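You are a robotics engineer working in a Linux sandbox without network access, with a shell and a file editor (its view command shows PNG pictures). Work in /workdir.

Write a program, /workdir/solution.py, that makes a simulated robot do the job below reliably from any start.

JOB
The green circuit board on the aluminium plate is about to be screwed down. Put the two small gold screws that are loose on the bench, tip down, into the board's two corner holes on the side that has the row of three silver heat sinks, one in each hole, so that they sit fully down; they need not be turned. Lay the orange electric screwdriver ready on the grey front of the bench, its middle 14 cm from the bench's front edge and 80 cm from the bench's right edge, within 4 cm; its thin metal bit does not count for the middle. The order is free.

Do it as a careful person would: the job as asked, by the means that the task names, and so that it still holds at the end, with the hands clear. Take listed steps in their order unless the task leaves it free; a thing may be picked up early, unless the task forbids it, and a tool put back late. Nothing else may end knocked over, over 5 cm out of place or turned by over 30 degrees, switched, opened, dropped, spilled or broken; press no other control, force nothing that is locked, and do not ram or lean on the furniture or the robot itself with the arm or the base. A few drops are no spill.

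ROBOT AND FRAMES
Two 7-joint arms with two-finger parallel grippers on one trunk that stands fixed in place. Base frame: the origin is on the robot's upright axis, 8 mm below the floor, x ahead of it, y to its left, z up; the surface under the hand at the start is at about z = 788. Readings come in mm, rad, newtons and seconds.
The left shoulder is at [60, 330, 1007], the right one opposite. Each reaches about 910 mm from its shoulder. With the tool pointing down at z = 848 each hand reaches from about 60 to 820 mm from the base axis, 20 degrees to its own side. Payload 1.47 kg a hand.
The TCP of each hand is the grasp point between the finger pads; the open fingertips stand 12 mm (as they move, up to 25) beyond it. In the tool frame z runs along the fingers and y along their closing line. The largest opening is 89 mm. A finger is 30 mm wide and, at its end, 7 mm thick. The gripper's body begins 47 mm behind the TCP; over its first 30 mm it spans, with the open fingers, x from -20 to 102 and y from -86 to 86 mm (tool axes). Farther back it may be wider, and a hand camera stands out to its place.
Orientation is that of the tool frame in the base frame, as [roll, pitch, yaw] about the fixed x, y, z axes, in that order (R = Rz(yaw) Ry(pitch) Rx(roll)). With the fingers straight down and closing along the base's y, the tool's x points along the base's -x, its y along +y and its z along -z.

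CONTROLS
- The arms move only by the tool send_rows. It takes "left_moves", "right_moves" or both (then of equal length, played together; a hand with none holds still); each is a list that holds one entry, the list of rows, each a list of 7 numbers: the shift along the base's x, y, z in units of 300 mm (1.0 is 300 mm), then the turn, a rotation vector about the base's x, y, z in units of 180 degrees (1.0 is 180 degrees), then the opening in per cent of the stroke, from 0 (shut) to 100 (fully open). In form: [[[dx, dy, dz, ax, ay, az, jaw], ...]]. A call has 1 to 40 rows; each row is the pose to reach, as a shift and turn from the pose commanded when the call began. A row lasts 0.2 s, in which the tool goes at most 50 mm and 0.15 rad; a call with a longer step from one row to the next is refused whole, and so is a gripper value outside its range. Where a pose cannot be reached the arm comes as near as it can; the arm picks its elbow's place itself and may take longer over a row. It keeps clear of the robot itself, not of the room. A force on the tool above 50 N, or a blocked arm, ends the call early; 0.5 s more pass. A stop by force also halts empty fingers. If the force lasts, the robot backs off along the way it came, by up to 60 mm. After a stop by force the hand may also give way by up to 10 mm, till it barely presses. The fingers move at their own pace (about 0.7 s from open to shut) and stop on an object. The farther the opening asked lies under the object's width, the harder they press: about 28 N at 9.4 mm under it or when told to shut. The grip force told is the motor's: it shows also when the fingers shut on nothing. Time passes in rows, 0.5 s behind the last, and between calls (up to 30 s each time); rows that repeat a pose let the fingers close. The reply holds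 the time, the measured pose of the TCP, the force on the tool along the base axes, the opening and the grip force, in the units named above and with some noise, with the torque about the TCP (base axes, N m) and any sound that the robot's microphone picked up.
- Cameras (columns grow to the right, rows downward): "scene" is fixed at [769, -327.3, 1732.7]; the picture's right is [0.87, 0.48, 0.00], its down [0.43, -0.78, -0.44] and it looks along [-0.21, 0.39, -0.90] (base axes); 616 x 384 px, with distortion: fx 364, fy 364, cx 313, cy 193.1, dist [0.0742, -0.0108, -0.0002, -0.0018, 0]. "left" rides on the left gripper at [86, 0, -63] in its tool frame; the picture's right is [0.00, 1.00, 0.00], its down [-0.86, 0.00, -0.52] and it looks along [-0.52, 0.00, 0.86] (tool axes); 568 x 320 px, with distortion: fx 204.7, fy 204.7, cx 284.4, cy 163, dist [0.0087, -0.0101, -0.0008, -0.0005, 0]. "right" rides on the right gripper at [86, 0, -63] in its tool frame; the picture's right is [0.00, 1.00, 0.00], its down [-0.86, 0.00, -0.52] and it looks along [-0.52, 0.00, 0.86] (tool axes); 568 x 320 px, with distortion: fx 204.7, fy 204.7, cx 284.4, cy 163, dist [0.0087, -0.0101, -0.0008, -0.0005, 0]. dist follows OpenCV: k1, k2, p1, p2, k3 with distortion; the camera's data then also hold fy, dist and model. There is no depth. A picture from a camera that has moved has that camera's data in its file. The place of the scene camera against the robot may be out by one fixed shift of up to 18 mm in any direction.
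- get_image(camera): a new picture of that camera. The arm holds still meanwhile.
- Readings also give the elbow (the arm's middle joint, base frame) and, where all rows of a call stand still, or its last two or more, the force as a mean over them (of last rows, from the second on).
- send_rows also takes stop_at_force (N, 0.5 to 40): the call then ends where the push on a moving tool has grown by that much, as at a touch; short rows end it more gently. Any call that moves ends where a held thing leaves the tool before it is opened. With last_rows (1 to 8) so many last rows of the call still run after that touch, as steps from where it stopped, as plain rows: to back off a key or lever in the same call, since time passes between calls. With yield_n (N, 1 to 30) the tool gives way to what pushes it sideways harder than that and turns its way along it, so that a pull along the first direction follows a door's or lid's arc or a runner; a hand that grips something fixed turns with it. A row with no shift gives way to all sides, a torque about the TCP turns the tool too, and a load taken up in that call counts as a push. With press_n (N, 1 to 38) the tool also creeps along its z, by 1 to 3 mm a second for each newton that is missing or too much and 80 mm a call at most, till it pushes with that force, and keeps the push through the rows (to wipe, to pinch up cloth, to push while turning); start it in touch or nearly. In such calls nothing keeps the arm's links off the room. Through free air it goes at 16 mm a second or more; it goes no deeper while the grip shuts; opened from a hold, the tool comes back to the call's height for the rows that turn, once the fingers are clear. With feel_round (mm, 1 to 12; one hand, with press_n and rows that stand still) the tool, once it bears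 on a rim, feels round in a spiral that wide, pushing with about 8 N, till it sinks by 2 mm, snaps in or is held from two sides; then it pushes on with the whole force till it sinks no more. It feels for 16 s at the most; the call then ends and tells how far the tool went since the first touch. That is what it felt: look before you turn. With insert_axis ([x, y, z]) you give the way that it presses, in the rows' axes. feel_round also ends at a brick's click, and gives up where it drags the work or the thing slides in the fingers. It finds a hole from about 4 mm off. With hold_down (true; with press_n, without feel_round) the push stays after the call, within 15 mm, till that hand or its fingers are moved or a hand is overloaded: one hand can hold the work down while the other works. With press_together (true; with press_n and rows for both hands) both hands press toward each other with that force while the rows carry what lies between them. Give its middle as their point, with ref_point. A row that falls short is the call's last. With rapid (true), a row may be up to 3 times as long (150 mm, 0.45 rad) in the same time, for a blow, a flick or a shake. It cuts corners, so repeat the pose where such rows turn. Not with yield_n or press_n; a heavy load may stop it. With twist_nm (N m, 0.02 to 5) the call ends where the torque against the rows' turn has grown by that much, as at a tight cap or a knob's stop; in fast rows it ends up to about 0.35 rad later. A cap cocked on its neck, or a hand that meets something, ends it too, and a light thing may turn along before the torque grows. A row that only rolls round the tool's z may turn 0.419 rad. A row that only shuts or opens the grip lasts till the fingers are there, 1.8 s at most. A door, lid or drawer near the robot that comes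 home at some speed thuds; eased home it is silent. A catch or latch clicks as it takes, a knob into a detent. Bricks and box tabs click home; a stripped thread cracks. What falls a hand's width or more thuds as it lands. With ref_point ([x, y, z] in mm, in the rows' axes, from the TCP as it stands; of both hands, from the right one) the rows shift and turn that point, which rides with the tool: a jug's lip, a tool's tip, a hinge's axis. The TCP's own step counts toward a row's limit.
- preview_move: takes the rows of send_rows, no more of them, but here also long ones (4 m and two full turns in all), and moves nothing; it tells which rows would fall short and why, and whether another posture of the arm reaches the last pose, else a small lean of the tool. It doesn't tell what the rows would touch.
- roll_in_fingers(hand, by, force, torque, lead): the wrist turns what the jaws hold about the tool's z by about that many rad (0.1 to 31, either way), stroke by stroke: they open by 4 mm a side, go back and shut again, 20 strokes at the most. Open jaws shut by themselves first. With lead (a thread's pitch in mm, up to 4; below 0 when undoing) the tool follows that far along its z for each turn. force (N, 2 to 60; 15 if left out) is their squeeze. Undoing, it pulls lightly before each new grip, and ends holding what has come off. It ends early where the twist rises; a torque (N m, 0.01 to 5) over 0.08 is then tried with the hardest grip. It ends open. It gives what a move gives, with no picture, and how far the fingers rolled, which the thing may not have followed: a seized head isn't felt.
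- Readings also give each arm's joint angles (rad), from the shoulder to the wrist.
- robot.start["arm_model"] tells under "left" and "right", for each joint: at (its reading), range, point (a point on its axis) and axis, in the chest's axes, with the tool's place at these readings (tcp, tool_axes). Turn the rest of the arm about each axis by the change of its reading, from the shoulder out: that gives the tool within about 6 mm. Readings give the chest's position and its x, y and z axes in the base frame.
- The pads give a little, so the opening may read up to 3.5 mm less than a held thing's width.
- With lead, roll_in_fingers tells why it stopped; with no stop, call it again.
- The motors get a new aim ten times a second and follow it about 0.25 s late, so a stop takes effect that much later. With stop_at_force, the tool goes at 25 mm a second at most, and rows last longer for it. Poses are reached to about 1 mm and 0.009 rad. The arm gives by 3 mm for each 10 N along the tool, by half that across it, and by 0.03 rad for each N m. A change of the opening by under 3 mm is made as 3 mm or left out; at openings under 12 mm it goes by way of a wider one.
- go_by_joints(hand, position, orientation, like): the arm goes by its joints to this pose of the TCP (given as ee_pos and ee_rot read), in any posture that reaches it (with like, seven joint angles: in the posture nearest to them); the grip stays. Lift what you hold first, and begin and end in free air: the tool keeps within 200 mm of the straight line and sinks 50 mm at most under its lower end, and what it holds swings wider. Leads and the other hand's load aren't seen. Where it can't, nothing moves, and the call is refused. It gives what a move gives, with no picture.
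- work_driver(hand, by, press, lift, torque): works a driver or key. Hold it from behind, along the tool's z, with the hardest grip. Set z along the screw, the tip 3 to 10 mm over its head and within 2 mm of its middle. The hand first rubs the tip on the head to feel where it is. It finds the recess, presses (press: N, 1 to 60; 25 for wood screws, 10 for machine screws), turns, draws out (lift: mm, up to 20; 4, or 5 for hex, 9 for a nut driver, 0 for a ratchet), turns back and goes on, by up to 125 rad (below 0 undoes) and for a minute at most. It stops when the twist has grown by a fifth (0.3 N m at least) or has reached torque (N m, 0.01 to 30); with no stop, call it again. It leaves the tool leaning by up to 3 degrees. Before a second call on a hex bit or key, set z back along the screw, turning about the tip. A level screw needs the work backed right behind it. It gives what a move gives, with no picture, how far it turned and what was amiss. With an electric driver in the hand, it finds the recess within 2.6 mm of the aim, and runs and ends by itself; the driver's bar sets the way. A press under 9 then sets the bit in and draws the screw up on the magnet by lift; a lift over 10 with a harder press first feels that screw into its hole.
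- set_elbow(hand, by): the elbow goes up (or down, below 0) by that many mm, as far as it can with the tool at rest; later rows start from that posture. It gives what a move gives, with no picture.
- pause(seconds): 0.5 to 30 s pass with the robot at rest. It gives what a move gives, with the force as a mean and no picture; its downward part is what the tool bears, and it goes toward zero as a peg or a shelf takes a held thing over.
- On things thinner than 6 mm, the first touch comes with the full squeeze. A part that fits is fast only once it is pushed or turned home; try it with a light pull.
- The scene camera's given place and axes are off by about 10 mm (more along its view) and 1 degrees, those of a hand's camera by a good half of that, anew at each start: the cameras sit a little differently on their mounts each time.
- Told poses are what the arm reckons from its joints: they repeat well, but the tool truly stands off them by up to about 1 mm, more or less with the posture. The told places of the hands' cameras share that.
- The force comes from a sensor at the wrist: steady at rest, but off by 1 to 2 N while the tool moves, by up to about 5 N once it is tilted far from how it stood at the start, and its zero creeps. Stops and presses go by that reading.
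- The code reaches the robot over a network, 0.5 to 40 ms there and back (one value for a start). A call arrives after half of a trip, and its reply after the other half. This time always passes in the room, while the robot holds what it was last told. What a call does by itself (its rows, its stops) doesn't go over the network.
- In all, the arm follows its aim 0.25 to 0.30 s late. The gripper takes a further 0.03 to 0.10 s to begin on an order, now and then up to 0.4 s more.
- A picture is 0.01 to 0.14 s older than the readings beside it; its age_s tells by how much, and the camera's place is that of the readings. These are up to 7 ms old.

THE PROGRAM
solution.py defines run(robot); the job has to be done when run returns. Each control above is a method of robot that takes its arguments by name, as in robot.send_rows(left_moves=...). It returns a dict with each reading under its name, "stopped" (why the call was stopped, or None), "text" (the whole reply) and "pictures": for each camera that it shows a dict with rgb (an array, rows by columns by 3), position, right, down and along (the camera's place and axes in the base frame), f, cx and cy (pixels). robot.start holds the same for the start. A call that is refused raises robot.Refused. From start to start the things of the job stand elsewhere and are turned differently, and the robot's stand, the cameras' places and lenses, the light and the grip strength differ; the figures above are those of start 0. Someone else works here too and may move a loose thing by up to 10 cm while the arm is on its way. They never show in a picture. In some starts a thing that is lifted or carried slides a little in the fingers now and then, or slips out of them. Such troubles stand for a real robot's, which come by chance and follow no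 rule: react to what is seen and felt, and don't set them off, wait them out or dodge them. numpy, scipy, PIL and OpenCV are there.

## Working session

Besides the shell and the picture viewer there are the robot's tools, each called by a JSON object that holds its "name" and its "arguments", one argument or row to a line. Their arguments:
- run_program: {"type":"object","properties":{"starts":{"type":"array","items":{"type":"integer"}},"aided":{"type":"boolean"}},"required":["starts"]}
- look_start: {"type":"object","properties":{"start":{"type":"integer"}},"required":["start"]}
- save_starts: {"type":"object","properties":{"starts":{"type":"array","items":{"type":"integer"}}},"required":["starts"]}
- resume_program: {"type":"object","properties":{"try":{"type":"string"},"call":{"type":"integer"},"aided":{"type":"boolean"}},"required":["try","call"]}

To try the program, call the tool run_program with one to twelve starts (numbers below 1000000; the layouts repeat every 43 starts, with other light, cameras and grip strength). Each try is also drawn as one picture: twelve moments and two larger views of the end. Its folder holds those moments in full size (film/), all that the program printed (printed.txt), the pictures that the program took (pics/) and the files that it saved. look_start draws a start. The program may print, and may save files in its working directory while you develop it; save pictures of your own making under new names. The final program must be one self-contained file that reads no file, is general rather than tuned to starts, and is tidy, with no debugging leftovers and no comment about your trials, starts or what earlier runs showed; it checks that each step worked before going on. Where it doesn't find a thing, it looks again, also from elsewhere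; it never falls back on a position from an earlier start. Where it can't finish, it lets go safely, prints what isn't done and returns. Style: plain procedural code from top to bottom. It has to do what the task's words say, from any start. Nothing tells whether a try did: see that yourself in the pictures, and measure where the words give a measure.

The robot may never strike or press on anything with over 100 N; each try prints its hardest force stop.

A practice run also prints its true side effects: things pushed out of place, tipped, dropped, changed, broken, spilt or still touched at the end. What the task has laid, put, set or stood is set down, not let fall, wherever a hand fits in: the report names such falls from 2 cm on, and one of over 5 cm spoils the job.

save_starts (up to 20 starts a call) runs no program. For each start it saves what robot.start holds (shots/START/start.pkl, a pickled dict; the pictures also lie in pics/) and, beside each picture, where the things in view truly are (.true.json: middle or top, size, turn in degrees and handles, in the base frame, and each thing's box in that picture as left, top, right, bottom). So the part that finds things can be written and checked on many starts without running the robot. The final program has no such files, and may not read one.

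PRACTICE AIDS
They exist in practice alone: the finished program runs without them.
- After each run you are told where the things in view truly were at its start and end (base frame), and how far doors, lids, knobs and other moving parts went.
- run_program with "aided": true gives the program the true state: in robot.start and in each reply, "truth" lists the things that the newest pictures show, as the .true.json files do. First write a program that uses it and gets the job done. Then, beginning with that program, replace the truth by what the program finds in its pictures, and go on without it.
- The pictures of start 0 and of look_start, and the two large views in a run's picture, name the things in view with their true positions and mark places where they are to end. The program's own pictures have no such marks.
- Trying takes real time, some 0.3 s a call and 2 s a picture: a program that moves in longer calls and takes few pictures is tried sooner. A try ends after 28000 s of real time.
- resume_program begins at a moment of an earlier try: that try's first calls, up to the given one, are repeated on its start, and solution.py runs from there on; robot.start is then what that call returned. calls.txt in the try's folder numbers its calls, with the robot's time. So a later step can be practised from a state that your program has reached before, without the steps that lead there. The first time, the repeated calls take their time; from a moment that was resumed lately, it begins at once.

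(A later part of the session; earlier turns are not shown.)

View /workdir/tmp/m.png

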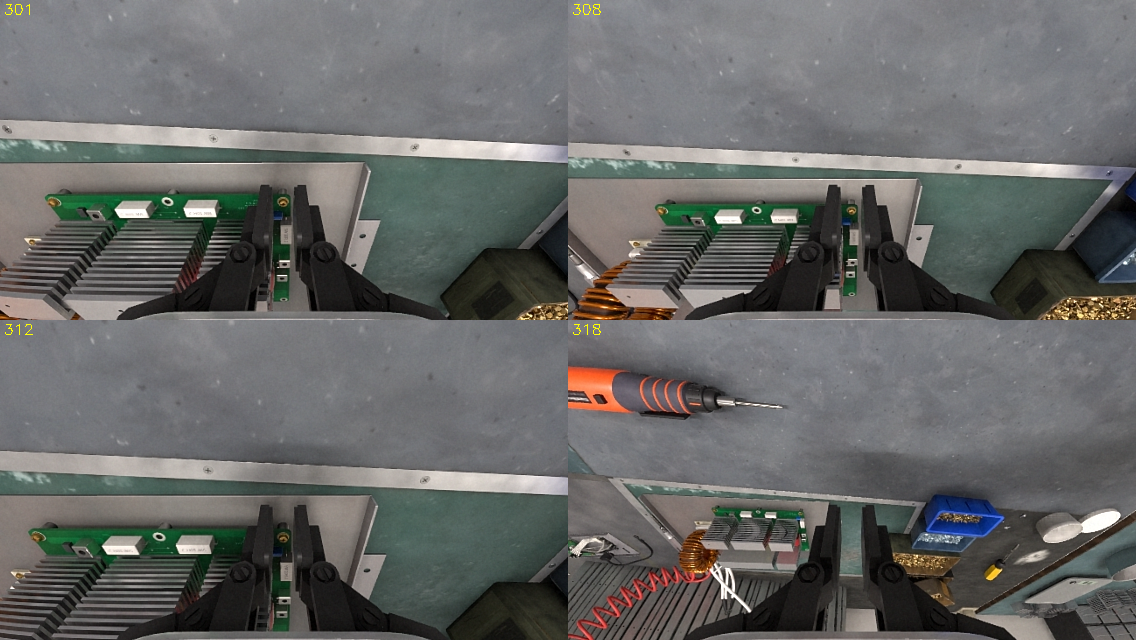

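```bash
cd /workdir && wc -l src/*.py && cat src/a_head.py src/b_vision.py
```

```text
   47 src/a_head.py
  278 src/b_vision.py
  163 src/c_motion.py
  235 src/d_screws.py
   73 src/e_driver.py
   33 src/f_run.py
   40 src/z_dev.py
  869 total
"""Put the two loose screws into the board's corner holes and lay the electric driver ready.

Lengths are in mm and angles in rad, in the base frame unless a name or comment says otherwise.
"""
from types import SimpleNamespace

import cv2
import numpy as np
from scipy import ndimage
from scipy.optimize import least_squares
from scipy.spatial.transform import Rotation
from scipy.stats import siegelslopes

# The robot
SIDE = {"left": 1, "right": -1}
UP = np.array([0.0, 0.0, 1.0])
SHOULDER_X, SHOULDER_Y = 60.0, 330.0
ELBOW_OUT = [-1.2, 0.8, 1.6, 2.0, -0.8, 1.2, -2.2]  # leaves shoulder and wrist room to turn
REACH = 705.0            # level distance from the shoulder with the tool upright
WRIST_TO_TIPS = 272.0
OPEN, NARROW, SHUT = 100, 15, 0
FORK = 7.1               # leaves a gap a little under the width of a screw's washer
TIPS = 24.7              # fingertips beyond the TCP when nearly shut
TIPS_OPEN = 12.0
TCP = np.zeros(3)
PINCH = np.array([-10.0, 0.0, TIPS])  # near the fingers' far edge, to keep off the heat sinks
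EDGE_PINCH = np.array([-13.5, 0.0, TIPS])  # for a screw on or against the board
ROUGH_BENCH_Z = 785.0    # only for aiming the first pictures

# The things
CORNERS = {"left": 0, "right": 2}  # their places in the board's row of three holes
HOLE_SPAN = 167.0        # between the corner holes
PLATE_HEIGHT = 2.0       # the aluminium plate over the bench
BOARD_HEIGHT = 10.5      # the holes' solder rings over the bench
RIM = 1.5                # fingertips that rest on the board, over the rings
SINK_HEIGHT = 56.0       # the heat sinks' tops over the board
HEAD_HEIGHT = 0.8        # where a standing screw's gold patch appears, over its seat
SHANK = 8.0              # a held screw's tip beyond the fingertips
ON_RIM = 3.3             # so far off the hole's middle, the rim carries a screw's washer
FORK_HEIGHT = 2.1        # fingertips that guide a screw's head, over the board
SEATED = 3.0             # the head of a screw that is fully down stands less high over the board
DRIVER_RADIUS = 22.0
ORANGE_TO_MIDDLE = 42.0  # from the middle of the orange housing to that of the whole driver
GRIP_TO_MIDDLE = 12.0    # keeps the fingers behind the driver's trigger
FROM_FRONT, FROM_RIGHT = 140.0, 800.0

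TRIES = 7                # rounds of looking and acting for each part of the job

# ---------------------------------------------------------------- camera geometry
# A picture carries "fix": the shift from the camera's told place to its true one.

def heading(yaw):
    return np.array([np.cos(yaw), np.sin(yaw), 0.0])


def level_axes(yaw):
    return Rotation.from_euler("z", yaw).as_matrix()


def board_yaw(holes):
    across = holes[0] - holes[2]
    return np.arctan2(-across[0], across[1])


def camera_pose(pic):
    axes = np.column_stack([pic["right"], pic["down"], pic["along"]])
    return pic["position"] + axes @ pic["fix"], axes


def project(pic, points):
    """Pixels of base-frame points; far outside the picture where the lens can't see them."""
    centre, axes = camera_pose(pic)
    local = (np.asarray(points, float) - centre) @ axes
    depth = np.maximum(local[..., 2], 1e-3)
    x, y = local[..., 0] / depth, local[..., 1] / depth
    k1, k2, p1, p2, k3 = pic["dist"]
    r2 = x * x + y * y
    gain = 1 + r2 * (k1 + r2 * (k2 + r2 * k3))
    u = pic["cx"] + pic["f"] * (x * gain + 2 * p1 * x * y + p2 * (r2 + 2 * x * x))
    v = pic["cy"] + pic["fy"] * (y * gain + p1 * (r2 + 2 * y * y) + 2 * p2 * x * y)
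    return np.where((r2 < 3.5)[..., None], np.stack([u, v], -1), -1000.0)


def on_plane(pic, pixels, point, normal=UP):
    """Where the rays through the pixels meet a plane."""
    centre, axes = camera_pose(pic)
    matrix = np.array([[pic["f"], 0, pic["cx"]], [0, pic["fy"], pic["cy"]], [0, 0, 1]])
    pixels = np.asarray(pixels, float)
    flat = cv2.undistortPoints(pixels.reshape(-1, 1, 2), matrix, np.array(pic["dist"], float))
    rays = np.insert(flat.reshape(pixels.shape), 2, 1.0, axis=-1) @ axes.T
    return centre + rays * ((point - centre) @ normal / (rays @ normal))[..., None]


def plan_view(pic, centre, yaw, half_x, half_y, step):
    """The picture laid on a level plane: colours, base-frame points and their pixels."""
    xs = np.arange(-round(half_x / step), round(half_x / step) + 1) * step
    ys = np.arange(-round(half_y / step), round(half_y / step) + 1) * step
    grid = np.stack(np.broadcast_arrays(xs[:, None], ys[None, :], 0.0), -1)
    points = centre + grid @ level_axes(yaw).T
    pixels = project(pic, points).astype(np.float32)
    return cv2.remap(pic["colour"], pixels, None, cv2.INTER_CUBIC).clip(0), points, pixels


def log_ratio(colour, a, b):
    return np.log((colour[..., a] + 8) / (colour[..., b] + 8))


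def blobs(mask):
    """The connected parts of a mask as index pairs, largest first."""
    labels, _ = ndimage.label(mask, np.ones((3, 3)))
    return sorted(ndimage.value_indices(labels, ignore_value=0).values(), key=lambda b: -len(b[0]))


def morph(mask, operation, size):
    disc = cv2.getStructuringElement(cv2.MORPH_ELLIPSE, (size, size))
    return cv2.morphologyEx(mask.astype(np.uint8), operation, disc) > 0


# ---------------------------------------------------------------- finding things in a picture

def grey_balance(pic):
    """Channel gains that make the bench front, which fills the picture's top, neutral."""
    grey = np.median(pic["rgb"][:120, 150:-150].reshape(-1, 3), axis=0)
    return (grey.mean() / grey).astype(np.float32)


def see_fingertips(pic):
    """The pixel in the middle of each finger's near end edge, against the plain bench."""
    grey = pic["colour"].mean(2)
    top, left = 155, 120
    window = grey[top:245, left:-left]
    dark, light = np.percentile(window, 2), np.median(window)
    parts = [b for b in blobs(window < dark + 0.4 * (light - dark)) if b[0].max() == len(window) - 1]
    tips = []
    for rows, cols in parts[:2]:
        row, col = top + rows.min(), left + round(cols[rows <= rows.min() + 1].mean())
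        strip = grey[row - 5:row + 5, col - 2:col + 3].mean(1)
        light, dark = strip[:2].mean(), strip[-2:].mean()
        if light - dark < 10:
            return None
        v = row + 4.5 - ((light - strip) / (light - dark)).sum()
        line = cv2.getRectSubPix(grey, (21, 1), (float(col), float(v + 1.2)))[0]
        weight = np.clip((light - line) / (light - dark) - 0.25, 1e-6, 0.5)
        tips.append((col + np.average(np.arange(-10, 11), weights=weight), v))
    return np.array(sorted(tips)) if len(tips) == 2 else None


def see_board(pic, z):
    """Roughly the middle of the near edge of the largest circuit-board green patch."""
    colour, points, _ = plan_view(pic, [*(pic["position"][:2] + [200, 0]), z], 0, 260, 450, 2)
    green = (log_ratio(colour, 1, 0) > 0.65) & (log_ratio(colour, 1, 2) > 0.3)
    for part in blobs(morph(green, cv2.MORPH_DILATE, 25)):
        patch = points[part][green[part]]
        edge = patch[patch[:, 0] < np.percentile(patch[:, 0], 2) + 30]
        low, high = np.percentile(edge[:, 1], [1, 99])
        if len(patch) > 200 and 110 < high - low < 240:
            return np.array([np.median(edge[:, 0]), (low + high) / 2, z])
    return None


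def ring_match(colour, step):
    """How much each place of a plan view looks like a hole in its bright solder ring."""
    reach = round(4.8 / step)
    radius = np.hypot(*np.mgrid[-reach:reach + 1, -reach:reach + 1]) * step
    ring = cv2.GaussianBlur(((radius > 2) & (radius < 4)).astype(np.float32), (0, 0), 0.5 / step)
    score = cv2.matchTemplate(colour[..., 0].copy(), ring, cv2.TM_CCOEFF_NORMED,
                              mask=(radius < 4.8).astype(np.float32))
    return np.pad(np.where(np.abs(score) <= 1, score, 0), reach)


def see_hole_row(pic, near):
    """The left, middle and right hole along an edge of the board; their span gives their distance."""
    step = 0.5
    colour, points, _ = plan_view(pic, near, 0, 70, 150, step)
    score = ring_match(colour, step)
    green = cv2.blur((log_ratio(colour, 1, 0) > 0.4).astype(np.float32), (31, 31))
    peaks = (score == ndimage.maximum_filter(score, 13)) & (score > 0.55) & (green > 0.15)
    filled = [screw - SEATED * UP for screw in see_screws(pic, near[2] + SEATED)]
    places, scores = np.vstack([points[peaks], *filled]), np.append(score[peaks], [0.5] * len(filled))
    centre, _ = camera_pose(pic)
    best, row = 0, None
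    for i, j in np.argwhere(places[:, None, 1] - places[None, :, 1] > 0.7 * HOLE_SPAN):
        off_middle = np.linalg.norm(places - (places[i] + places[j]) / 2, axis=1)
        trio = [i, off_middle.argmin(), j]
        span = np.linalg.norm(places[i] - places[j])
        if abs(span / HOLE_SPAN - 1) < 0.2 and off_middle.min() < 2.5 and scores[trio].sum() > best:
            best, row = scores[trio].sum(), centre + (places[trio] - centre) * HOLE_SPAN / span
    return row


def count_heat_sinks(pic, holes):
    """How many bright blocks stand side by side right behind a row of holes."""
    yaw = board_yaw(holes)
    colour, _, _ = plan_view(pic, holes[1] + 35 * heading(yaw) + SINK_HEIGHT * UP, yaw, 6, 90, 1)
    brightness = np.median(colour.min(2), axis=0, keepdims=True)
    return sum(len(cols) > 25 for _, cols in blobs(brightness > 0.85 * np.median(brightness)))


def see_hole(pic, near, within):
    """The middle of an empty hole that lies within some mm of a point, at that point's height."""
    step = 0.1
    colour, points, _ = plan_view(pic, near, 0, within + 4.8, within + 4.8, step)
    score = ring_match(colour, step)
    best = np.unravel_index(score.argmax(), score.shape)
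    if score[best] < 0.55 or np.abs(points[best] - near).max() > within - step:
        return None
    return points[best].copy()


def goldness(pic):
    """How much yellower each pixel is than its surroundings."""
    warm = log_ratio(pic["colour"], 0, 2)
    coded = np.clip(warm * 60 + 128, 0, 255).astype(np.uint8)
    return warm - ((cv2.medianBlur(coded, 61) - 127.5) / 60).clip(-0.1)


def gold_patches(pic, z):
    """The screw-sized gold patches: middle at a height, pixels, and the area of other gold nearby."""
    gold = goldness(pic)
    centre, axes = camera_pose(pic)
    golden = np.argwhere(gold > 0.28)
    for rows, cols in blobs(gold > 0.28):
        if len(rows) < 6:
            break
        peak = np.percentile(gold[rows, cols], 90)
        core = gold[rows, cols] > 0.45 * peak
        rows, cols = rows[core], cols[core]
        point = on_plane(pic, [cols.mean(), rows.mean()], z * UP)
        mm = (point - centre) @ axes[:, 2] / pic["f"]
        red, green, blue = pic["colour"][rows, cols].mean(0)
        if peak > 0.35 and 0 < mm < 2 and 15 < len(rows) * mm * mm < 130 and green - blue > 0.35 * (red - blue):
            away = np.linalg.norm(golden - [rows.mean(), cols.mean()], axis=1) * mm
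            yield point, (cols, rows), np.sum((away > 12) & (away < 22)) * mm * mm


def see_screws(pic, z):
    """The screws that lie by themselves, unlike those in the bins."""
    return [point for point, _, other_gold in gold_patches(pic, z) if other_gold < 35]


def see_screw(pic, near, within):
    """The screw that stands within some mm of a point."""
    for point, _, _ in gold_patches(pic, near[2]):
        if np.linalg.norm(point - near) < within:
            return point
    return None


def see_shank(pic, screw):
    """Whether a screw shows its shank. One that stands tip down shows only its round head."""
    _, pixels, _ = min(gold_patches(pic, screw[2]), key=lambda patch: np.linalg.norm(patch[0] - screw))
    short, long = np.sqrt(np.linalg.eigvalsh(np.cov(pixels)))
    note("shank", round(long / short, 2))  # DEV
    return long > 1.5 * short


def see_slide(pic, grip, axes):
    """How far a screw in the gap between the fingers has slid from where it was gripped."""
    pixels = np.argwhere(goldness(pic) > 0.35)[:, ::-1]
    pixels = pixels[np.all(np.abs(pixels - project(pic, grip)) < [6, 20], axis=1)]
    if len(pixels) < 30:
        return np.inf
    ends = np.percentile((on_plane(pic, pixels, grip + 2 * axes[:, 2], axes[:, 2]) - grip) @ axes[:, 0], [3, 97])
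    return abs(ends.mean())


def see_driver(pic, bench_z):
    """The driver's middle and the yaw in which its bit points, away from the orange housing."""
    step = 1.5
    centre, axes = camera_pose(pic)
    under = np.array([*(centre + 200 * axes[:, 2])[:2], bench_z + DRIVER_RADIUS])
    colour, points, _ = plan_view(pic, under, 0, 400, 400, step)
    redness, yellowness = log_ratio(colour, 0, 1), log_ratio(colour, 1, 2)
    orange = (redness > 0.25) & (yellowness > 0.25 * redness) & (yellowness < 1.1 * redness)
    for rows, cols in blobs(orange & (redness > 0.4)):
        if len(rows) * step * step < 1500:
            break
        hull = cv2.convexHull(np.column_stack([cols, rows]).astype(np.int32))
        patch = points[cv2.fillConvexPoly(np.zeros(orange.shape, np.uint8), hull, 1) > 0]
        along = np.append(np.linalg.eigh(np.cov(patch[:, :2].T))[1][:, 1], 0)
        frame = np.column_stack([along, np.cross(UP, along), UP])
        low, high = np.percentile(patch @ frame, [0.5, 99.5], axis=0)
        length, width, _ = high - low
        if not (110 < length < 170 and 35 < width < 85):
            continue
        middle = frame @ (low + high) / 2
        ahead, aside, _ = ((points[redness > 0.25] - middle) @ frame).T
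        grip_rings = (np.abs(aside) < 20) & (np.abs(np.abs(ahead) - length / 2 - 45) < 35)
        vote = np.sign(ahead[grip_rings]).sum()
        if abs(vote) * step * step > 60:
            along = along * np.sign(vote)
            return middle + ORANGE_TO_MIDDLE * along, np.arctan2(along[1], along[0])
    return None


def see_bench_corner(pics, bench_z):
    """The front right corner and the yaw of the bench, from the blue-green sheet that ends there."""
    step = 3
    sheet, seen = False, False
    for pic in pics:
        colour, points, pixels = plan_view(pic, [400, -600, bench_z], 0, 400, 750, step)
        u, v = pixels[..., 0], pixels[..., 1]
        beside_fingers = (v < 185) | (np.abs(u - pic["cx"]) > 220)
        clear = (u > 2) & (u < pic["rgb"].shape[1] - 3) & (v > 2) & (v < 280) & beside_fingers
        smooth = cv2.blur(colour, (3, 3))
        teal = ((log_ratio(smooth, 1, 0) > 0.1) & (log_ratio(smooth, 2, 0) > 0.1)
                & (np.abs(log_ratio(smooth, 2, 1)) < 0.14))
        sheet, seen = sheet | (teal & clear), seen | clear
    parts = blobs(morph(morph(sheet, cv2.MORPH_CLOSE, 5), cv2.MORPH_OPEN, 9))
    if not parts:
        return None
    rows, cols = parts[0]
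    seen = morph(seen, cv2.MORPH_ERODE, 11)
    front = [(rows[cols == c].min(), c) for c in np.unique(cols)]
    right = [(r, cols[rows == r].min()) for r in np.unique(rows)]
    front, right = (np.array([points[cell] for cell in edge if seen[cell]]) for edge in (front, right))
    if len(front) * step < 400 or len(right) * step < 150:
        return None
    yaw = -np.arctan(siegelslopes(front[:, 0], front[:, 1])[0])
    depth, side = (front @ level_axes(yaw))[:, 0], (right @ level_axes(yaw))[:, 1]
    corner = np.array([np.median(depth), np.median(side), bench_z])
    if (np.abs(depth - corner[0]) < 10).sum() * step < 350 or (np.abs(side - corner[1]) < 12).sum() * step < 150:
        return None
    return level_axes(yaw) @ corner, yaw
```

```bash
cd /workdir && cat src/c_motion.py src/d_screws.py
```

```text
# ---------------------------------------------------------------- moving and looking
# "bot" holds the robot, its newest readings and all that has been measured so far.

def tool_axes(yaw, lean=0.0):
    """Fingers down with the camera looking along yaw; lean tips the fingers that way too."""
    return Rotation.from_euler("yz", [np.pi - lean, yaw]).as_matrix()


def pose(bot, hand):
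    axes = Rotation.from_euler("xyz", bot.now[hand + "_ee_rot"]).as_matrix()
    return np.array(bot.now[hand + "_ee_pos"], float), axes


def where(bot, hand, spot):
    """The base-frame place of a spot that is given in the tool frame."""
    tcp, axes = pose(bot, hand)
    return tcp + np.asarray(spot) @ axes.T


def from_shoulder(hand, point):
    """Level distance and direction of a point from a shoulder."""
    x, y = point[0] - SHOULDER_X, point[1] - SIDE[hand] * SHOULDER_Y
    return np.hypot(x, y), np.arctan2(y, x)


def within_reach(hand, point):
    distance, direction = from_shoulder(hand, point)
    return point - max(0.0, distance - REACH + 60) * heading(direction)


def play(bot, hand, shifts, turns=0.0, **options):
    shifts = np.asarray(shifts, float)
    jaws = np.full(len(shifts), bot.jaw[hand])
    rows = np.column_stack([shifts / 300, np.broadcast_to(turns, shifts.shape) / np.pi, jaws])
    bot.now = bot.robot.send_rows(**{hand + "_moves": [rows.tolist()]}, **options)


def move(bot, hand, point, axes=None, spot=TCP, pace=40.0):
    """Bring a spot of the tool to a point in a straight line, at pace mm a row."""
    for _ in range(3):
        tcp, now = pose(bot, hand)
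        axes = now if axes is None else axes
        shift, turn = point - axes @ spot - tcp, Rotation.from_matrix(axes @ now.T).as_rotvec()
        count = min(40, 1 + int(max(np.linalg.norm(shift), 330 * np.linalg.norm(turn)) / pace))
        part = np.arange(1, count + 1)[:, None] / count
        play(bot, hand, part * shift, part * turn)
        if bot.now["stopped"]:
            raise RuntimeError(f"the {hand} hand was stopped: {bot.now['stopped']}")
        if np.linalg.norm(where(bot, hand, spot) - point) < 4:
            return
    raise RuntimeError(f"the {hand} hand can't reach {np.round(point)}")


def rise(bot, hand, by, pace=40.0):
    move(bot, hand, pose(bot, hand)[0] + by * UP, pace=pace)


def settle(bot, hand, point, spot):
    """Bring a spot exactly over a point. The arm ignores tiny steps, so each is made as a hop."""
    for _ in range(8):
        error = point - where(bot, hand, spot)
        if np.linalg.norm(error[:2]) < 0.25 and abs(error[2]) < 1:
            return
        play(bot, hand, 0.6 * error + np.outer([3, 3, 3, 0, 0, 0], UP))


def creep(bot, hand, shift, pace, force):
    """Shift the tool slowly and stop at a force; tells whether it met something."""
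    count = min(40, int(np.ceil(np.linalg.norm(shift) / pace)))
    play(bot, hand, np.outer(np.arange(1, count + 1) / count, shift), stop_at_force=force)
    return bot.now["stopped"] is not None


def touch_down(bot, hand, depth, pace=1.0, force=3.0):
    return creep(bot, hand, depth * pose(bot, hand)[1][:, 2], pace, force)


def set_jaw(bot, hand, opening):
    bot.jaw[hand] = opening
    play(bot, hand, np.zeros((3, 3)))
    return bot.now[hand + "_width"]


def swing(bot, hand, point, axes):
    """Back away from the bench, then go a long way through free air and arrive with the elbow out."""
    tcp, _ = pose(bot, hand)
    if tcp[2] < bot.bench_z + 160:
        rise(bot, hand, 25, pace=10)
        move(bot, hand, np.array([0.8 * tcp[0] + 80, tcp[1], bot.bench_z + 180]))
    point, angles = np.asarray(point, float), Rotation.from_matrix(axes).as_euler("xyz")
    try:
        bot.now = bot.robot.go_by_joints(hand=hand, position=point.tolist(),
                                         orientation=angles.tolist(), like=ELBOW_OUT)
    except bot.robot.Refused:
        move(bot, hand, point, axes)
    if bot.now["stopped"]:
        raise RuntimeError(f"the {hand} hand was stopped: {bot.now['stopped']}")


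def make_room(bot, for_hand=None):
    """Take every other hand out of the way, to its own side."""
    for hand in sorted(SIDE, key=lambda hand: -SIDE[hand] * pose(bot, hand)[0][1]):
        rest = [330, SIDE[hand] * 450, bot.bench_z + 275]
        if hand != for_hand and np.linalg.norm(pose(bot, hand)[0] - rest) > 30:
            swing(bot, hand, rest, tool_axes(SIDE[hand] * 0.8))


def let_go(bot):
    """Set down whatever a hand holds, and open the fingers."""
    for hand in SIDE:
        if bot.jaw[hand] == SHUT:
            width = set_jaw(bot, hand, SHUT)
            if width > 2:
                touch_down(bot, hand, max(10, pose(bot, hand)[0][2] - bot.bench_z - 15))
            set_jaw(bot, hand, NARROW if width < 10 else OPEN)


def look(bot, hand):
    """A picture from a hand's camera, once the arm has come to rest."""
    bot.now = bot.robot.pause(seconds=0.6)
    pic = dict(bot.robot.get_image(camera=hand)["pictures"][hand])
    if hand not in bot.gain:
        bot.gain[hand] = grey_balance(pic)
    pic.update(fix=bot.fix.get(hand, np.zeros(3)), colour=pic["rgb"] * bot.gain[hand])
    return pic


def find_board(bot, hand):
    for x, y in ((420, 100), (480, -20), (480, 220), (380, 0)):
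        swing(bot, hand, [x, y, bot.bench_z + 215], tool_axes(0, 0.2))
        board = see_board(look(bot, hand), bot.bench_z + BOARD_HEIGHT)
        if board is not None:
            return board
    raise RuntimeError("the circuit board is nowhere to be seen")


def locate_camera(bot, hand, over):
    """Find how far a camera sits off its told place, from the fingertips seen against bare bench."""
    swing(bot, hand, over + 200 * UP, tool_axes(0))
    for back, aside in ((0, 0), (30, 40), (60, -40), (20, 80)):
        move(bot, hand, over + [-back, aside, 100])
        sightings = []
        for opening, tips in ((OPEN, TIPS_OPEN), (NARROW, TIPS)):
            half = set_jaw(bot, hand, opening) / 2 + 4.5
            pic = look(bot, hand)
            corners = where(bot, hand, [[15, -half, tips], [15, half, tips]])
            sightings.append((pic, corners, see_fingertips(pic)))
        if all(seen is not None for _, _, seen in sightings):
            fit = least_squares(lambda fix: np.ravel(
                [project({**pic, "fix": fix}, corners) - seen for pic, corners, seen in sightings]), np.zeros(3))
            if np.abs(fit.fun).max() < 2.5:
                bot.fix[hand] = fit.x
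                return
    raise RuntimeError(f"the {hand} camera doesn't show the fingertips clearly")


def take_hand(bot, hand):
    """Make a hand ready to work alone."""
    make_room(bot, hand)
    if hand not in bot.fix:
        locate_camera(bot, hand, within_reach(hand, find_board(bot, hand) - [180, 0, BOARD_HEIGHT]))


# ---------------------------------------------------------------- the screws

def find_holes(bot, hand):
    """The row of holes before the three heat sinks, first from high up and then from close by."""
    middle = find_board(bot, hand)
    for height, lean, sinks_in_view in ((130, 0.5, True), (60, 0.35, False)):
        for back, aside in ((30, 0), (45, 25), (35, -25)):
            move(bot, hand, middle + [-back, aside, height], tool_axes(0, lean))
            pic = look(bot, hand)
            holes = see_hole_row(pic, middle)
            if holes is not None and (not sinks_in_view or count_heat_sinks(pic, holes) == 3):
                break
        else:
            raise RuntimeError("no row of holes is to be seen before three heat sinks")
        middle = holes[1]
    bot.bench_z = middle[2] - BOARD_HEIGHT
    return holes


def follow_hole(bot, pic, place, within):
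    """A hole's place anew. Where it is gone, the whole row will be sought again."""
    for see, height in ((see_hole, 0), (see_screw, RIM + HEAD_HEIGHT)):
        seen = see(pic, place + height * UP, within)
        if seen is not None:
            return seen - height * UP
    bot.row, bot.holes = None, {}
    raise RuntimeError("the hole isn't where it was seen")


def measure_hole(bot, corner):
    """The exact place of a hole, seen between the fingertips while they rest on the board."""
    if bot.row is None:
        take_hand(bot, "left")
        bot.row = find_holes(bot, "left")
    place, yaw = bot.row[CORNERS[corner]], board_yaw(bot.row)
    hand = min(SIDE, key=lambda hand: max(REACH - 30, from_shoulder(hand, place)[0]))
    distance, direction = from_shoulder(hand, place)
    axes = tool_axes(yaw, lean=max(0.0, distance - REACH) / (WRIST_TO_TIPS * np.cos(direction - yaw)))
    take_hand(bot, hand)
    swing(bot, hand, place + [-120, 0, 170], axes)
    set_jaw(bot, hand, NARROW)
    move(bot, hand, place, axes, PINCH + [-30, 0, 35])
    place = follow_hole(bot, look(bot, hand), place, 12)
    move(bot, hand, place, axes, PINCH + [-1, 0, 10], pace=10)
    if not touch_down(bot, hand, 16):
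        raise RuntimeError("the fingers didn't find the board beside the hole")
    pic = look(bot, hand)
    place[2] = where(bot, hand, PINCH + [5, 0, 0])[2] - RIM
    rise(bot, hand, 10)
    place = follow_hole(bot, pic, place, 8)
    bot.bench_z = place[2] - BOARD_HEIGHT
    return SimpleNamespace(hand=hand, place=place, axes=axes, seated=None,
                           side=SIDE[corner], inward=-SIDE[corner] * axes[:, 1])


def from_row(bot, point):
    """How far a point lies beyond the row of holes, and to the left of its middle."""
    return ((point - bot.row[1]) @ level_axes(board_yaw(bot.row)))[:2]


def choose_screw(bot, hole, pic):
    """Of the loose screws in a picture, the one at a hole, else the one farthest to its side."""
    loose = []
    for screw in see_screws(pic, hole.place[2] + RIM + HEAD_HEIGHT):
        ahead, aside = from_row(bot, screw)
        if np.hypot(ahead, aside + hole.side * HOLE_SPAN / 2) < 15:
            continue  # it belongs to the other corner
        if ahead < -11 or abs(aside) > HOLE_SPAN / 2 + 8:
            ground = bot.bench_z + (PLATE_HEIGHT if ahead > -45 else 0)
            screw = on_plane(pic, project(pic, screw), (ground + HEAD_HEIGHT) * UP)
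            ahead, aside = from_row(bot, screw)
        if -380 < ahead < 11 and -250 < aside < 310:
            loose.append((np.linalg.norm(screw - hole.place) < 15, aside * hole.side, screw))
    return max(loose, key=lambda entry: entry[:2])[2] if loose else None


def find_screw(bot, hole):
    hand, yaw = hole.hand, board_yaw(bot.row)
    for ahead, aside in ((-150, 50), (-70, 130), (-70, -70), (-240, 150), (-240, -70)):
        over = bot.row[1] + level_axes(yaw) @ [ahead, aside, 170]
        swing(bot, hand, within_reach(hand, over), tool_axes(yaw))
        screw = choose_screw(bot, hole, look(bot, hand))
        if screw is not None:
            return screw
    raise RuntimeError("no loose screw is to be seen")


def follow_screw(pic, screw, within):
    screw = see_screw(pic, screw, within)
    if screw is None:
        raise RuntimeError("the screw isn't where it was seen")
    return screw


def topple_screw(bot, hand, screw):
    """Push a screw that isn't tip down and tip it over, so that it may come to rest on its washer."""
    way = -np.sign(from_row(bot, screw)[1]) * pose(bot, hand)[1][:, 1]
    touch_down(bot, hand, 25)
    for shift in (1.2 * UP, 6 * way, 6 * way + 7 * UP):
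        creep(bot, hand, shift, 0.4, 4)


def pinch_screw(bot, hand, screw, axes, spot):
    """Pinch a screw by its washer, with the fingertips on the ground. Gives the grip's spot."""
    move(bot, hand, screw + 65 * UP, axes, spot)
    screw = follow_screw(look(bot, hand), screw, 20)
    if creep(bot, hand, screw + 15 * UP - where(bot, hand, spot), 4, 4):
        raise RuntimeError("something is in the way of the fingers")
    pic = look(bot, hand)
    screw = follow_screw(pic, screw, 8)
    if see_shank(pic, screw):
        topple_screw(bot, hand, screw)
        raise RuntimeError("the screw isn't tip down")
    for height in [15] + [3.5] * 5:
        move(bot, hand, screw + height * UP, axes, spot, pace=5)
        settle(bot, hand, screw + height * UP, spot)
        if not touch_down(bot, hand, height + 6, 0.7) or where(bot, hand, spot)[2] > screw[2] + 5:
            raise RuntimeError("the fingers found no ground beside the screw")
        screw[2] = where(bot, hand, spot)[2] + HEAD_HEIGHT
        screw = follow_screw(look(bot, hand), screw, 6)
        tcp, now = pose(bot, hand)
        x, y, _ = (screw - tcp) @ now
        if abs(x - spot[0]) < 1.2 and abs(y) < 0.35:
            break
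    set_jaw(bot, hand, SHUT)
    rise(bot, hand, 12, pace=3)
    if not 6 < bot.now[hand + "_width"] < 8:
        raise RuntimeError("the fingers got no hold of the screw")
    return np.array([x, 0, TIPS])


def fetch_screw(bot, hole, screw):
    """Bring a loose screw before a hole. Gives the grip's spot."""
    hand, upright = hole.hand, tool_axes(board_yaw(bot.row))
    if from_row(bot, screw)[0] < -20:
        grip = pinch_screw(bot, hand, screw, upright, PINCH)
    else:
        grip = pinch_screw(bot, hand, screw, hole.axes, EDGE_PINCH)
    rise(bot, hand, 28)
    move(bot, hand, hole.place, upright, grip + [-110, 0, 30], pace=20)
    if see_slide(look(bot, hand), where(bot, hand, grip), upright) > 2:
        raise RuntimeError("the screw slid in the fingers")
    return grip


def stand_screw(bot, hole, grip):
    """Lower the screw till its washer rests on the hole's inner rim, with the fingers on the board."""
    hand, rim = hole.hand, hole.place + ON_RIM * hole.inward
    move(bot, hand, rim, hole.axes, grip + [-15, 0, SHANK + 14], pace=20)
    move(bot, hand, rim, hole.axes, grip + [0, 0, SHANK + 4], pace=5)
    for height in [SHANK + 2] + [RIM + 3] * 7:
        settle(bot, hand, rim, grip + [0, 0, height])
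        touched = touch_down(bot, hand, height + 3, 0.7)
        miss = where(bot, hand, grip) - rim - RIM * UP
        if np.abs(miss[:2]).max() < 0.35:
            break
    if bot.now[hand + "_width"] < 6:
        raise RuntimeError("the screw slipped out of the fingers")
    if not touched or np.abs(miss).max() > 2.5:
        rise(bot, hand, 20, pace=5)
        move(bot, hand, hole.place, hole.axes, grip + [-110, 0, 25], pace=20)
        raise RuntimeError("the screw didn't come down on the board")


def guide(bot, hole, inward, height, force):
    """Creep the fingertips to a place by the hole. Gives the height over the board that they reach."""
    point = hole.place + inward * hole.inward + (RIM + height) * UP
    creep(bot, hole.hand, point - where(bot, hole.hand, PINCH), 0.3, force)
    return where(bot, hole.hand, PINCH)[2] - hole.place[2] - RIM


def seat_screw(bot, hole):
    """Let go, and guide the screw down under fingers too close together to let it jump out."""
    hand = hole.hand
    washer = bot.now[hand + "_width"]
    set_jaw(bot, hand, NARROW)
    move(bot, hand, hole.place + ON_RIM * hole.inward + (RIM + 7) * UP, hole.axes, PINCH, pace=3)
    for _ in range(40):
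        if 0.5 < washer - set_jaw(bot, hand, FORK) < 1.15:
            break
        set_jaw(bot, hand, NARROW)
    else:
        raise RuntimeError("the fingers don't stop at the gap that guides the screw")
    guide(bot, hole, ON_RIM, FORK_HEIGHT, 2)
    for sweep in [(-0.6, 0)] + [(1, -1, 0)] * 5:
        for inward in sweep:
            guide(bot, hole, inward, FORK_HEIGHT, 6)
        if guide(bot, hole, 0, -1, 2) < 0.8:
            break
    set_jaw(bot, hand, NARROW)
    rise(bot, hand, 12, pace=3)


def feel_head(bot, hole):
    """How high the screw's head stands over the board, under a light press of the shut fingers."""
    set_jaw(bot, hole.hand, SHUT)
    move(bot, hole.hand, hole.place, hole.axes, PINCH + [0, 0, RIM + 8], pace=3)
    touch_down(bot, hole.hand, 10, 0.5, force=4)
    height = where(bot, hole.hand, PINCH)[2] - hole.place[2] - RIM
    rise(bot, hole.hand, 10, pace=3)
    set_jaw(bot, hole.hand, NARROW)
    return height


def tend_hole(bot, corner):
    """True where a screw is seen and felt to be fully down in a corner hole; else puts one in."""
    if corner not in bot.holes:
        bot.holes[corner] = measure_hole(bot, corner)
    hole = bot.holes[corner]
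    hand = hole.hand
    if np.linalg.norm(where(bot, hand, PINCH) - hole.place - 12 * UP) > 6:
        take_hand(bot, hand)
        swing(bot, hand, hole.place + [-120, 0, 170], hole.axes)
        set_jaw(bot, hand, NARROW)
        move(bot, hand, hole.place, hole.axes, PINCH + [-30, 0, 35])
    move(bot, hand, hole.place, hole.axes, PINCH + [0, 0, 14], pace=20)
    pic = look(bot, hand)
    screw = see_screw(pic, hole.place, 4)
    if screw is not None:
        if hole.seated is not None and np.linalg.norm(screw - hole.seated) < 1:
            return True
        if feel_head(bot, hole) < SEATED:
            hole.seated = screw
            return False
    screw = choose_screw(bot, hole, pic)
    if screw is None:
        if see_hole(pic, hole.place, 3) is None:
            del bot.holes[corner]
            raise RuntimeError("neither the hole nor a screw is where the hole was")
        screw = find_screw(bot, hole)
    stand_screw(bot, hole, fetch_screw(bot, hole, screw))
    seat_screw(bot, hole)
    return False
```

```bash
cd /workdir && cat src/e_driver.py src/f_run.py src/z_dev.py build.sh tmp/common.py tmp/chk2.py tmp/sum.py; ls; ls tries 2>/dev/null | tail -20
```

```text
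# ---------------------------------------------------------------- the driver

def find_driver_place(bot):
    """Where the driver's middle belongs, measured from the bench's corner, and the bench's yaw."""
    for x in (430, 350, 500):
        pics = []
        for y in (-200, -480, -750):
            swing(bot, "right", [x, y, bot.bench_z + 290], tool_axes(-np.pi / 2, 0.15))
            pics.append(look(bot, "right"))
        found = see_bench_corner(pics, bot.bench_z)
        if found is not None:
            corner, yaw = found
            return corner + level_axes(yaw) @ [FROM_FRONT, FROM_RIGHT, DRIVER_RADIUS], yaw
    raise RuntimeError("the bench's front right corner is nowhere to be seen")


def find_driver(bot, around):
    for ahead, aside, yaw in ((120, -60, -1.2), (0, 40, -1.5), (200, -200, -0.8), (60, -260, -1.5), (120, 120, -1.0)):
        swing(bot, "right", around + [ahead, aside, 220], tool_axes(yaw))
        found = see_driver(look(bot, "right"), bot.bench_z)
        if found is not None:
            return found
    raise RuntimeError("the electric driver is nowhere to be seen")


def follow_driver(bot, middle, yaw):
    """Hover along the driver, with the camera over its middle, till it is seen right there."""
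    for _ in range(4):
        move(bot, "right", middle, tool_axes(yaw + np.pi), spot=[40, 0, 130])
        found = see_driver(look(bot, "right"), bot.bench_z)
        if found is None:
            break
        if np.linalg.norm(found[0] - middle) < 15 and heading(yaw) @ heading(found[1]) > 0.99:
            return found
        middle, yaw = found
    raise RuntimeError("the driver isn't where it was seen")


def tend_driver(bot):
    """True where the driver is seen in its place; else lays it there, along the front edge."""
    hand = "right"
    take_hand(bot, hand)
    if bot.driver_place is None:
        bot.driver_place = find_driver_place(bot)
    place, bench_yaw = bot.driver_place
    middle, yaw = find_driver(bot, place)
    set_jaw(bot, hand, OPEN)
    middle, yaw = follow_driver(bot, middle, yaw)
    if np.linalg.norm(middle - place) < 15:
        return True

    grip = np.array([GRIP_TO_MIDDLE, 0, 6])  # the driver's middle in the tool frame
    move(bot, hand, middle + 55 * UP, tool_axes(yaw + np.pi), grip)
    found = see_driver(look(bot, hand), bot.bench_z)
    if found is None or np.any(np.abs((found[0] - middle) @ level_axes(yaw)) > [20, 8, 1]):
        raise RuntimeError("the driver isn't where it was seen")
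    move(bot, hand, middle + 30 * UP, spot=grip)
    if touch_down(bot, hand, 30, pace=4, force=6):
        raise RuntimeError("the fingers met something beside the driver")
    if not 33 < set_jaw(bot, hand, SHUT) < 52:
        raise RuntimeError("the fingers got no hold of the driver")

    rise(bot, hand, 14, pace=4)
    overshoot = max(0.0, (middle - place) @ heading(bench_yaw) - 50)  # drawn clear of the board before it turns
    move(bot, hand, middle - overshoot * heading(bench_yaw) + 14 * UP, spot=grip, pace=15)
    move(bot, hand, place + 14 * UP, tool_axes(bench_yaw - np.pi / 2), grip, pace=15)
    touch_down(bot, hand, 18, force=8)
    set_jaw(bot, hand, OPEN)
    rise(bot, hand, 50, pace=10)
    middle, _ = follow_driver(bot, place, bench_yaw + np.pi / 2)
    return np.linalg.norm(middle - place) < 15


# ---------------------------------------------------------------- the job

def see_through(bot, tend, *arguments):
    """Repeat a part of the job till it is seen to be done. Gives None then, else what was amiss."""
    for _ in range(TRIES):
        try:
            if tend(bot, *arguments):
                return None
            trouble = "it wasn't seen to be in place"
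        except (RuntimeError, bot.robot.Refused) as error:
            trouble = str(error)
            note("TROUBLE", trouble)  # DEV
            let_go(bot)
    return trouble


def run(robot):
    bot = SimpleNamespace(robot=robot, now=robot.start, jaw=dict.fromkeys(SIDE, OPEN), gain={}, fix={},
                          bench_z=ROUGH_BENCH_Z, row=None, holes={}, driver_place=None)
    screws = [(f"the screw for the {corner} corner hole", tend_hole, corner) for corner in CORNERS]
    parts = screws + [("the electric driver", tend_driver)]
    troubles = {}
    for name, *part in parts + screws:
        troubles[name] = see_through(bot, *part)
    for name, *part in parts:
        if troubles[name]:
            troubles[name] = see_through(bot, *part)
    troubles["taking the hands clear"] = see_through(bot, lambda bot: make_room(bot) is None)
    for name, trouble in troubles.items():
        if trouble:
            print(f"Not done: {name} ({trouble}).")


# ==== DEV ====
import pickle, sys, traceback, time
np.set_printoptions(precision=2, suppress=True, linewidth=200)
LOG = []; NOTES = []
def note(*a): NOTES.append(f"[{len(LOG)}] " + " ".join(map(str, a)))
class Proxy:
    def __init__(s, r): s._r = r; s.start = r.start; s.Refused = r.Refused; s.last = {k: v for k, v in r.start.items() if k not in ('pictures',)}
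    def __getattr__(s, name):
        f = getattr(s._r, name)
        def call(**kw):
            st = [fr.name for fr in traceback.extract_stack()[:-1] if fr.name not in ('wrapped', '<module>')]
            st = '>'.join(st[st.index('run') + 2:])
            try: r = f(**kw)
            except s.Refused as e:
                LOG.append(dict(name=name, kw=kw, st=st, refused=str(e), last=s.last)); raise
            if name != 'get_image': s.last = {k: v for k, v in r.items() if k != 'pictures'}
            LOG.append(dict(name=name, kw=kw, st=st, r=r, last=s.last, cam=kw.get('camera')))
            return r
        return call
STATE = {}
def trace(name):
    f = globals()[name]
    def wrapped(*a, **k):
        if a and hasattr(a[0], "robot"): STATE['bot'] = a[0]
        r = f(*a, **k); note(name, [x for x in a if isinstance(x, str)], '->', repr(r).replace('\n', '').replace('array', '').replace('  ', '')[:200]); STATE.setdefault(name, []).append((len(LOG), [x for x in a if isinstance(x, (str, np.ndarray, float, int)) or hasattr(x, "side")], r)); return r
    globals()[name] = wrapped
for n in 'find_holes count_heat_sinks measure_hole find_screw pinch_screw see_slide feel_head choose_screw seat_screw find_driver_place see_driver'.split():
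    if n in globals(): trace(n)
_run = run
def run(robot):
    try: _run(Proxy(robot))
    except Exception as e:
        note(traceback.format_exc()); print('EXC', repr(e))
    finally:
        b = STATE.pop('bot', None)
        if b: STATE['fix'] = b.fix; STATE['gain'] = b.gain
        STATE['truth'] = robot.start.get('truth')
        pickle.dump((LOG, STATE), open('log.pkl', 'wb')); open('notes.txt', 'w').write('\n'.join(NOTES) + '\n')
#!/bin/sh
cd /workdir
if [ "$1" = final ]; then cat src/[a-y]_*.py | grep -v "# DEV$" > solution.py; else cat src/[a-y]_*.py $1 src/z_dev.py > solution.py; fi
python3 -m py_compile solution.py && wc -l solution.py
import sys,glob,json; sys.path.insert(0,'/workdir/tmp')
from mont import *
for f in sorted(glob.glob('/workdir/src/[a-y]_*.py')): exec(compile(open(f).read(),f,'exec'))
np.set_printoptions(precision=3,suppress=True,linewidth=200)
def truth(r,name): return [t for t in r['truth'] if t['name']==name]
def prep(p,wb=None,fix=None):
    p=dict(p); p['fix']=np.zeros(3) if fix is None else fix; p['colour']=p['rgb']*(np.ones(3,np.float32) if wb is None else wb); return p
exec(open('/workdir/tmp/common.py').read())
R=[]
def note(*a): R.append(a[1])
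res={};fp=[];n=0;miss=[];tot=0;err=[]
for d in sorted(glob.glob('/workdir/runs/0[12]?_start*')):
    if int(d[14:17]) not in (22,24,25,26,27,28): continue
    L,ST=pickle.load(open(d+'/log.pkl','rb'))
    for i,l in enumerate(L):
        if l['name']!='get_image' or l['cam'] not in ST.get('fix',{}): continue
        h=l['cam']; pic=prep(l['r']['pictures'][h],ST['gain'][h],ST['fix'][h])
        P=np.array(l['last'][h+'_ee_pos'])
        if 'follow_screw' in l['st'] or l['st'].endswith('pinch_screw>look') or l['st'].endswith('tend_hole>look'):
            T=[t for t in truth(l['r'],'board screw') if np.linalg.norm((t['centre']-P)[:2])<20 and P[2]-t['centre'][2]<100]
            if T and l['last'][h+'_width']>10:
                c=np.array(T[0]['centre'])+[0,0,2 if T[0]['tilt']<20 else -2]
                s=see_screw(pic,c,9)
                if s is None: print('unseen',d[14:],i,T[0]['tilt']); continue
                err.append(s)
                if 34<P[2]-T[0]['centre'][2]<46:
                    see_shank(pic,s); res.setdefault(round(T[0]['tilt']/20)*20,[]).append(R[-1])
                    if R[-1]>1.25 and T[0]['tilt']<10: print('out',d[14:],i,R[-1])
        if ('find_screw>look' in l['st'] or l['st'].endswith('tend_hole>look')) and 'measure_hole' in ST:
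            bot=SimpleNamespace(row=ST['find_holes'][0][2]); hole=[m[2] for m in ST['measure_hole'] if m[0]<=i][-1]; bot.bench_z=hole.place[2]-BOARD_HEIGHT
            T=truth(l['r'],'board screw'); n+=1; S=see_screws(pic,hole.place[2]+2.3)
            for s in S:
                a,b=from_row(bot,s)
                if -380<a<11 and -250<b<310 and not any(np.linalg.norm(project(pic,s)-project(pic,t['centre']))<12 for t in T): fp.append((d[14:],i,round(a),round(b)))
            if 'find_screw' in l['st']:
              for t in T:
                if from_row(bot,np.array(t['centre']))[0]>-20: continue
                tot+=1
                if not any(np.linalg.norm(project(pic,s)-project(pic,t['centre']))<12 for s in S): miss.append((d[14:],i))
for k in sorted(res): print(k,len(res[k]),np.percentile(res[k],[0,10,50,90,100]))
print(n,len(fp),fp[:20]); print(tot,len(miss),miss[:20])
pickle.dump(err,open('/workdir/tmp/err%s.pkl'%sys.argv[1],'wb'))
exec(open('/workdir/tmp/common.py').read())
np.set_printoptions(precision=1)
for d in sorted(glob.glob(f'/workdir/runs/{sys.argv[1]}_start*'),key=lambda d:int(d.split('start')[1])):
    L,ST=pickle.load(open(d+'/log.pkl','rb')); N=open(d+'/notes.txt').read().split('\n')
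    T=[t for l in L if l['name']=='get_image' for t in l['r'].get('truth',[])]
    out=f"{d.split('start')[1]}: t={L[-1]['last']['time']:.0f}"
    if T:
        last=lambda n:[t for t in T if t['name']==n][-1]
        o=np.array(last('grey bench front')['top']); H=[np.array(last(f'near {c} screw hole')['top']) for c in('left','right')]
        q=H[1]-o; B=level_axes(np.arctan2(q[1],q[0])-np.arctan2(-231,239))
        for h in H:
            s=[t for t in T if t['name']=='board screw' and np.linalg.norm(t['centre']-h)<40]
            out+=f" {(s[-1]['centre']-h).astype(int)}t{s[-1]['tilt']}" if s else ' none'
        dr=last('electric screwdriver'); out+=f" drv {((dr['centre']-o)@B-[0,-280,22]).round().astype(int)}t{dr['tilt']}"
        if 'find_driver_place' in ST: out+=f" goal {((ST['find_driver_place'][0][2][0]-o)@B-[0,-280,22]).round().astype(int)[:2]}"
    out+=f" slide {[round(float(r[2]),1) for r in ST.get('see_slide',[])]} feel {[round(float(r[2]),1) for r in ST.get('feel_head',[])]} seats {len(ST.get('seat_screw',[]))}"
    print(' '.join(out.split()).replace('[ ','[').replace(', ',','))
    for n in N:
        if 'TROUBLE' in n or 'Error' in n: print('    ',n[:170])
__pycache__
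build.sh
lib0.py
pics
runs
shots
solution.py
src
start0
tmp
vis0.py
```

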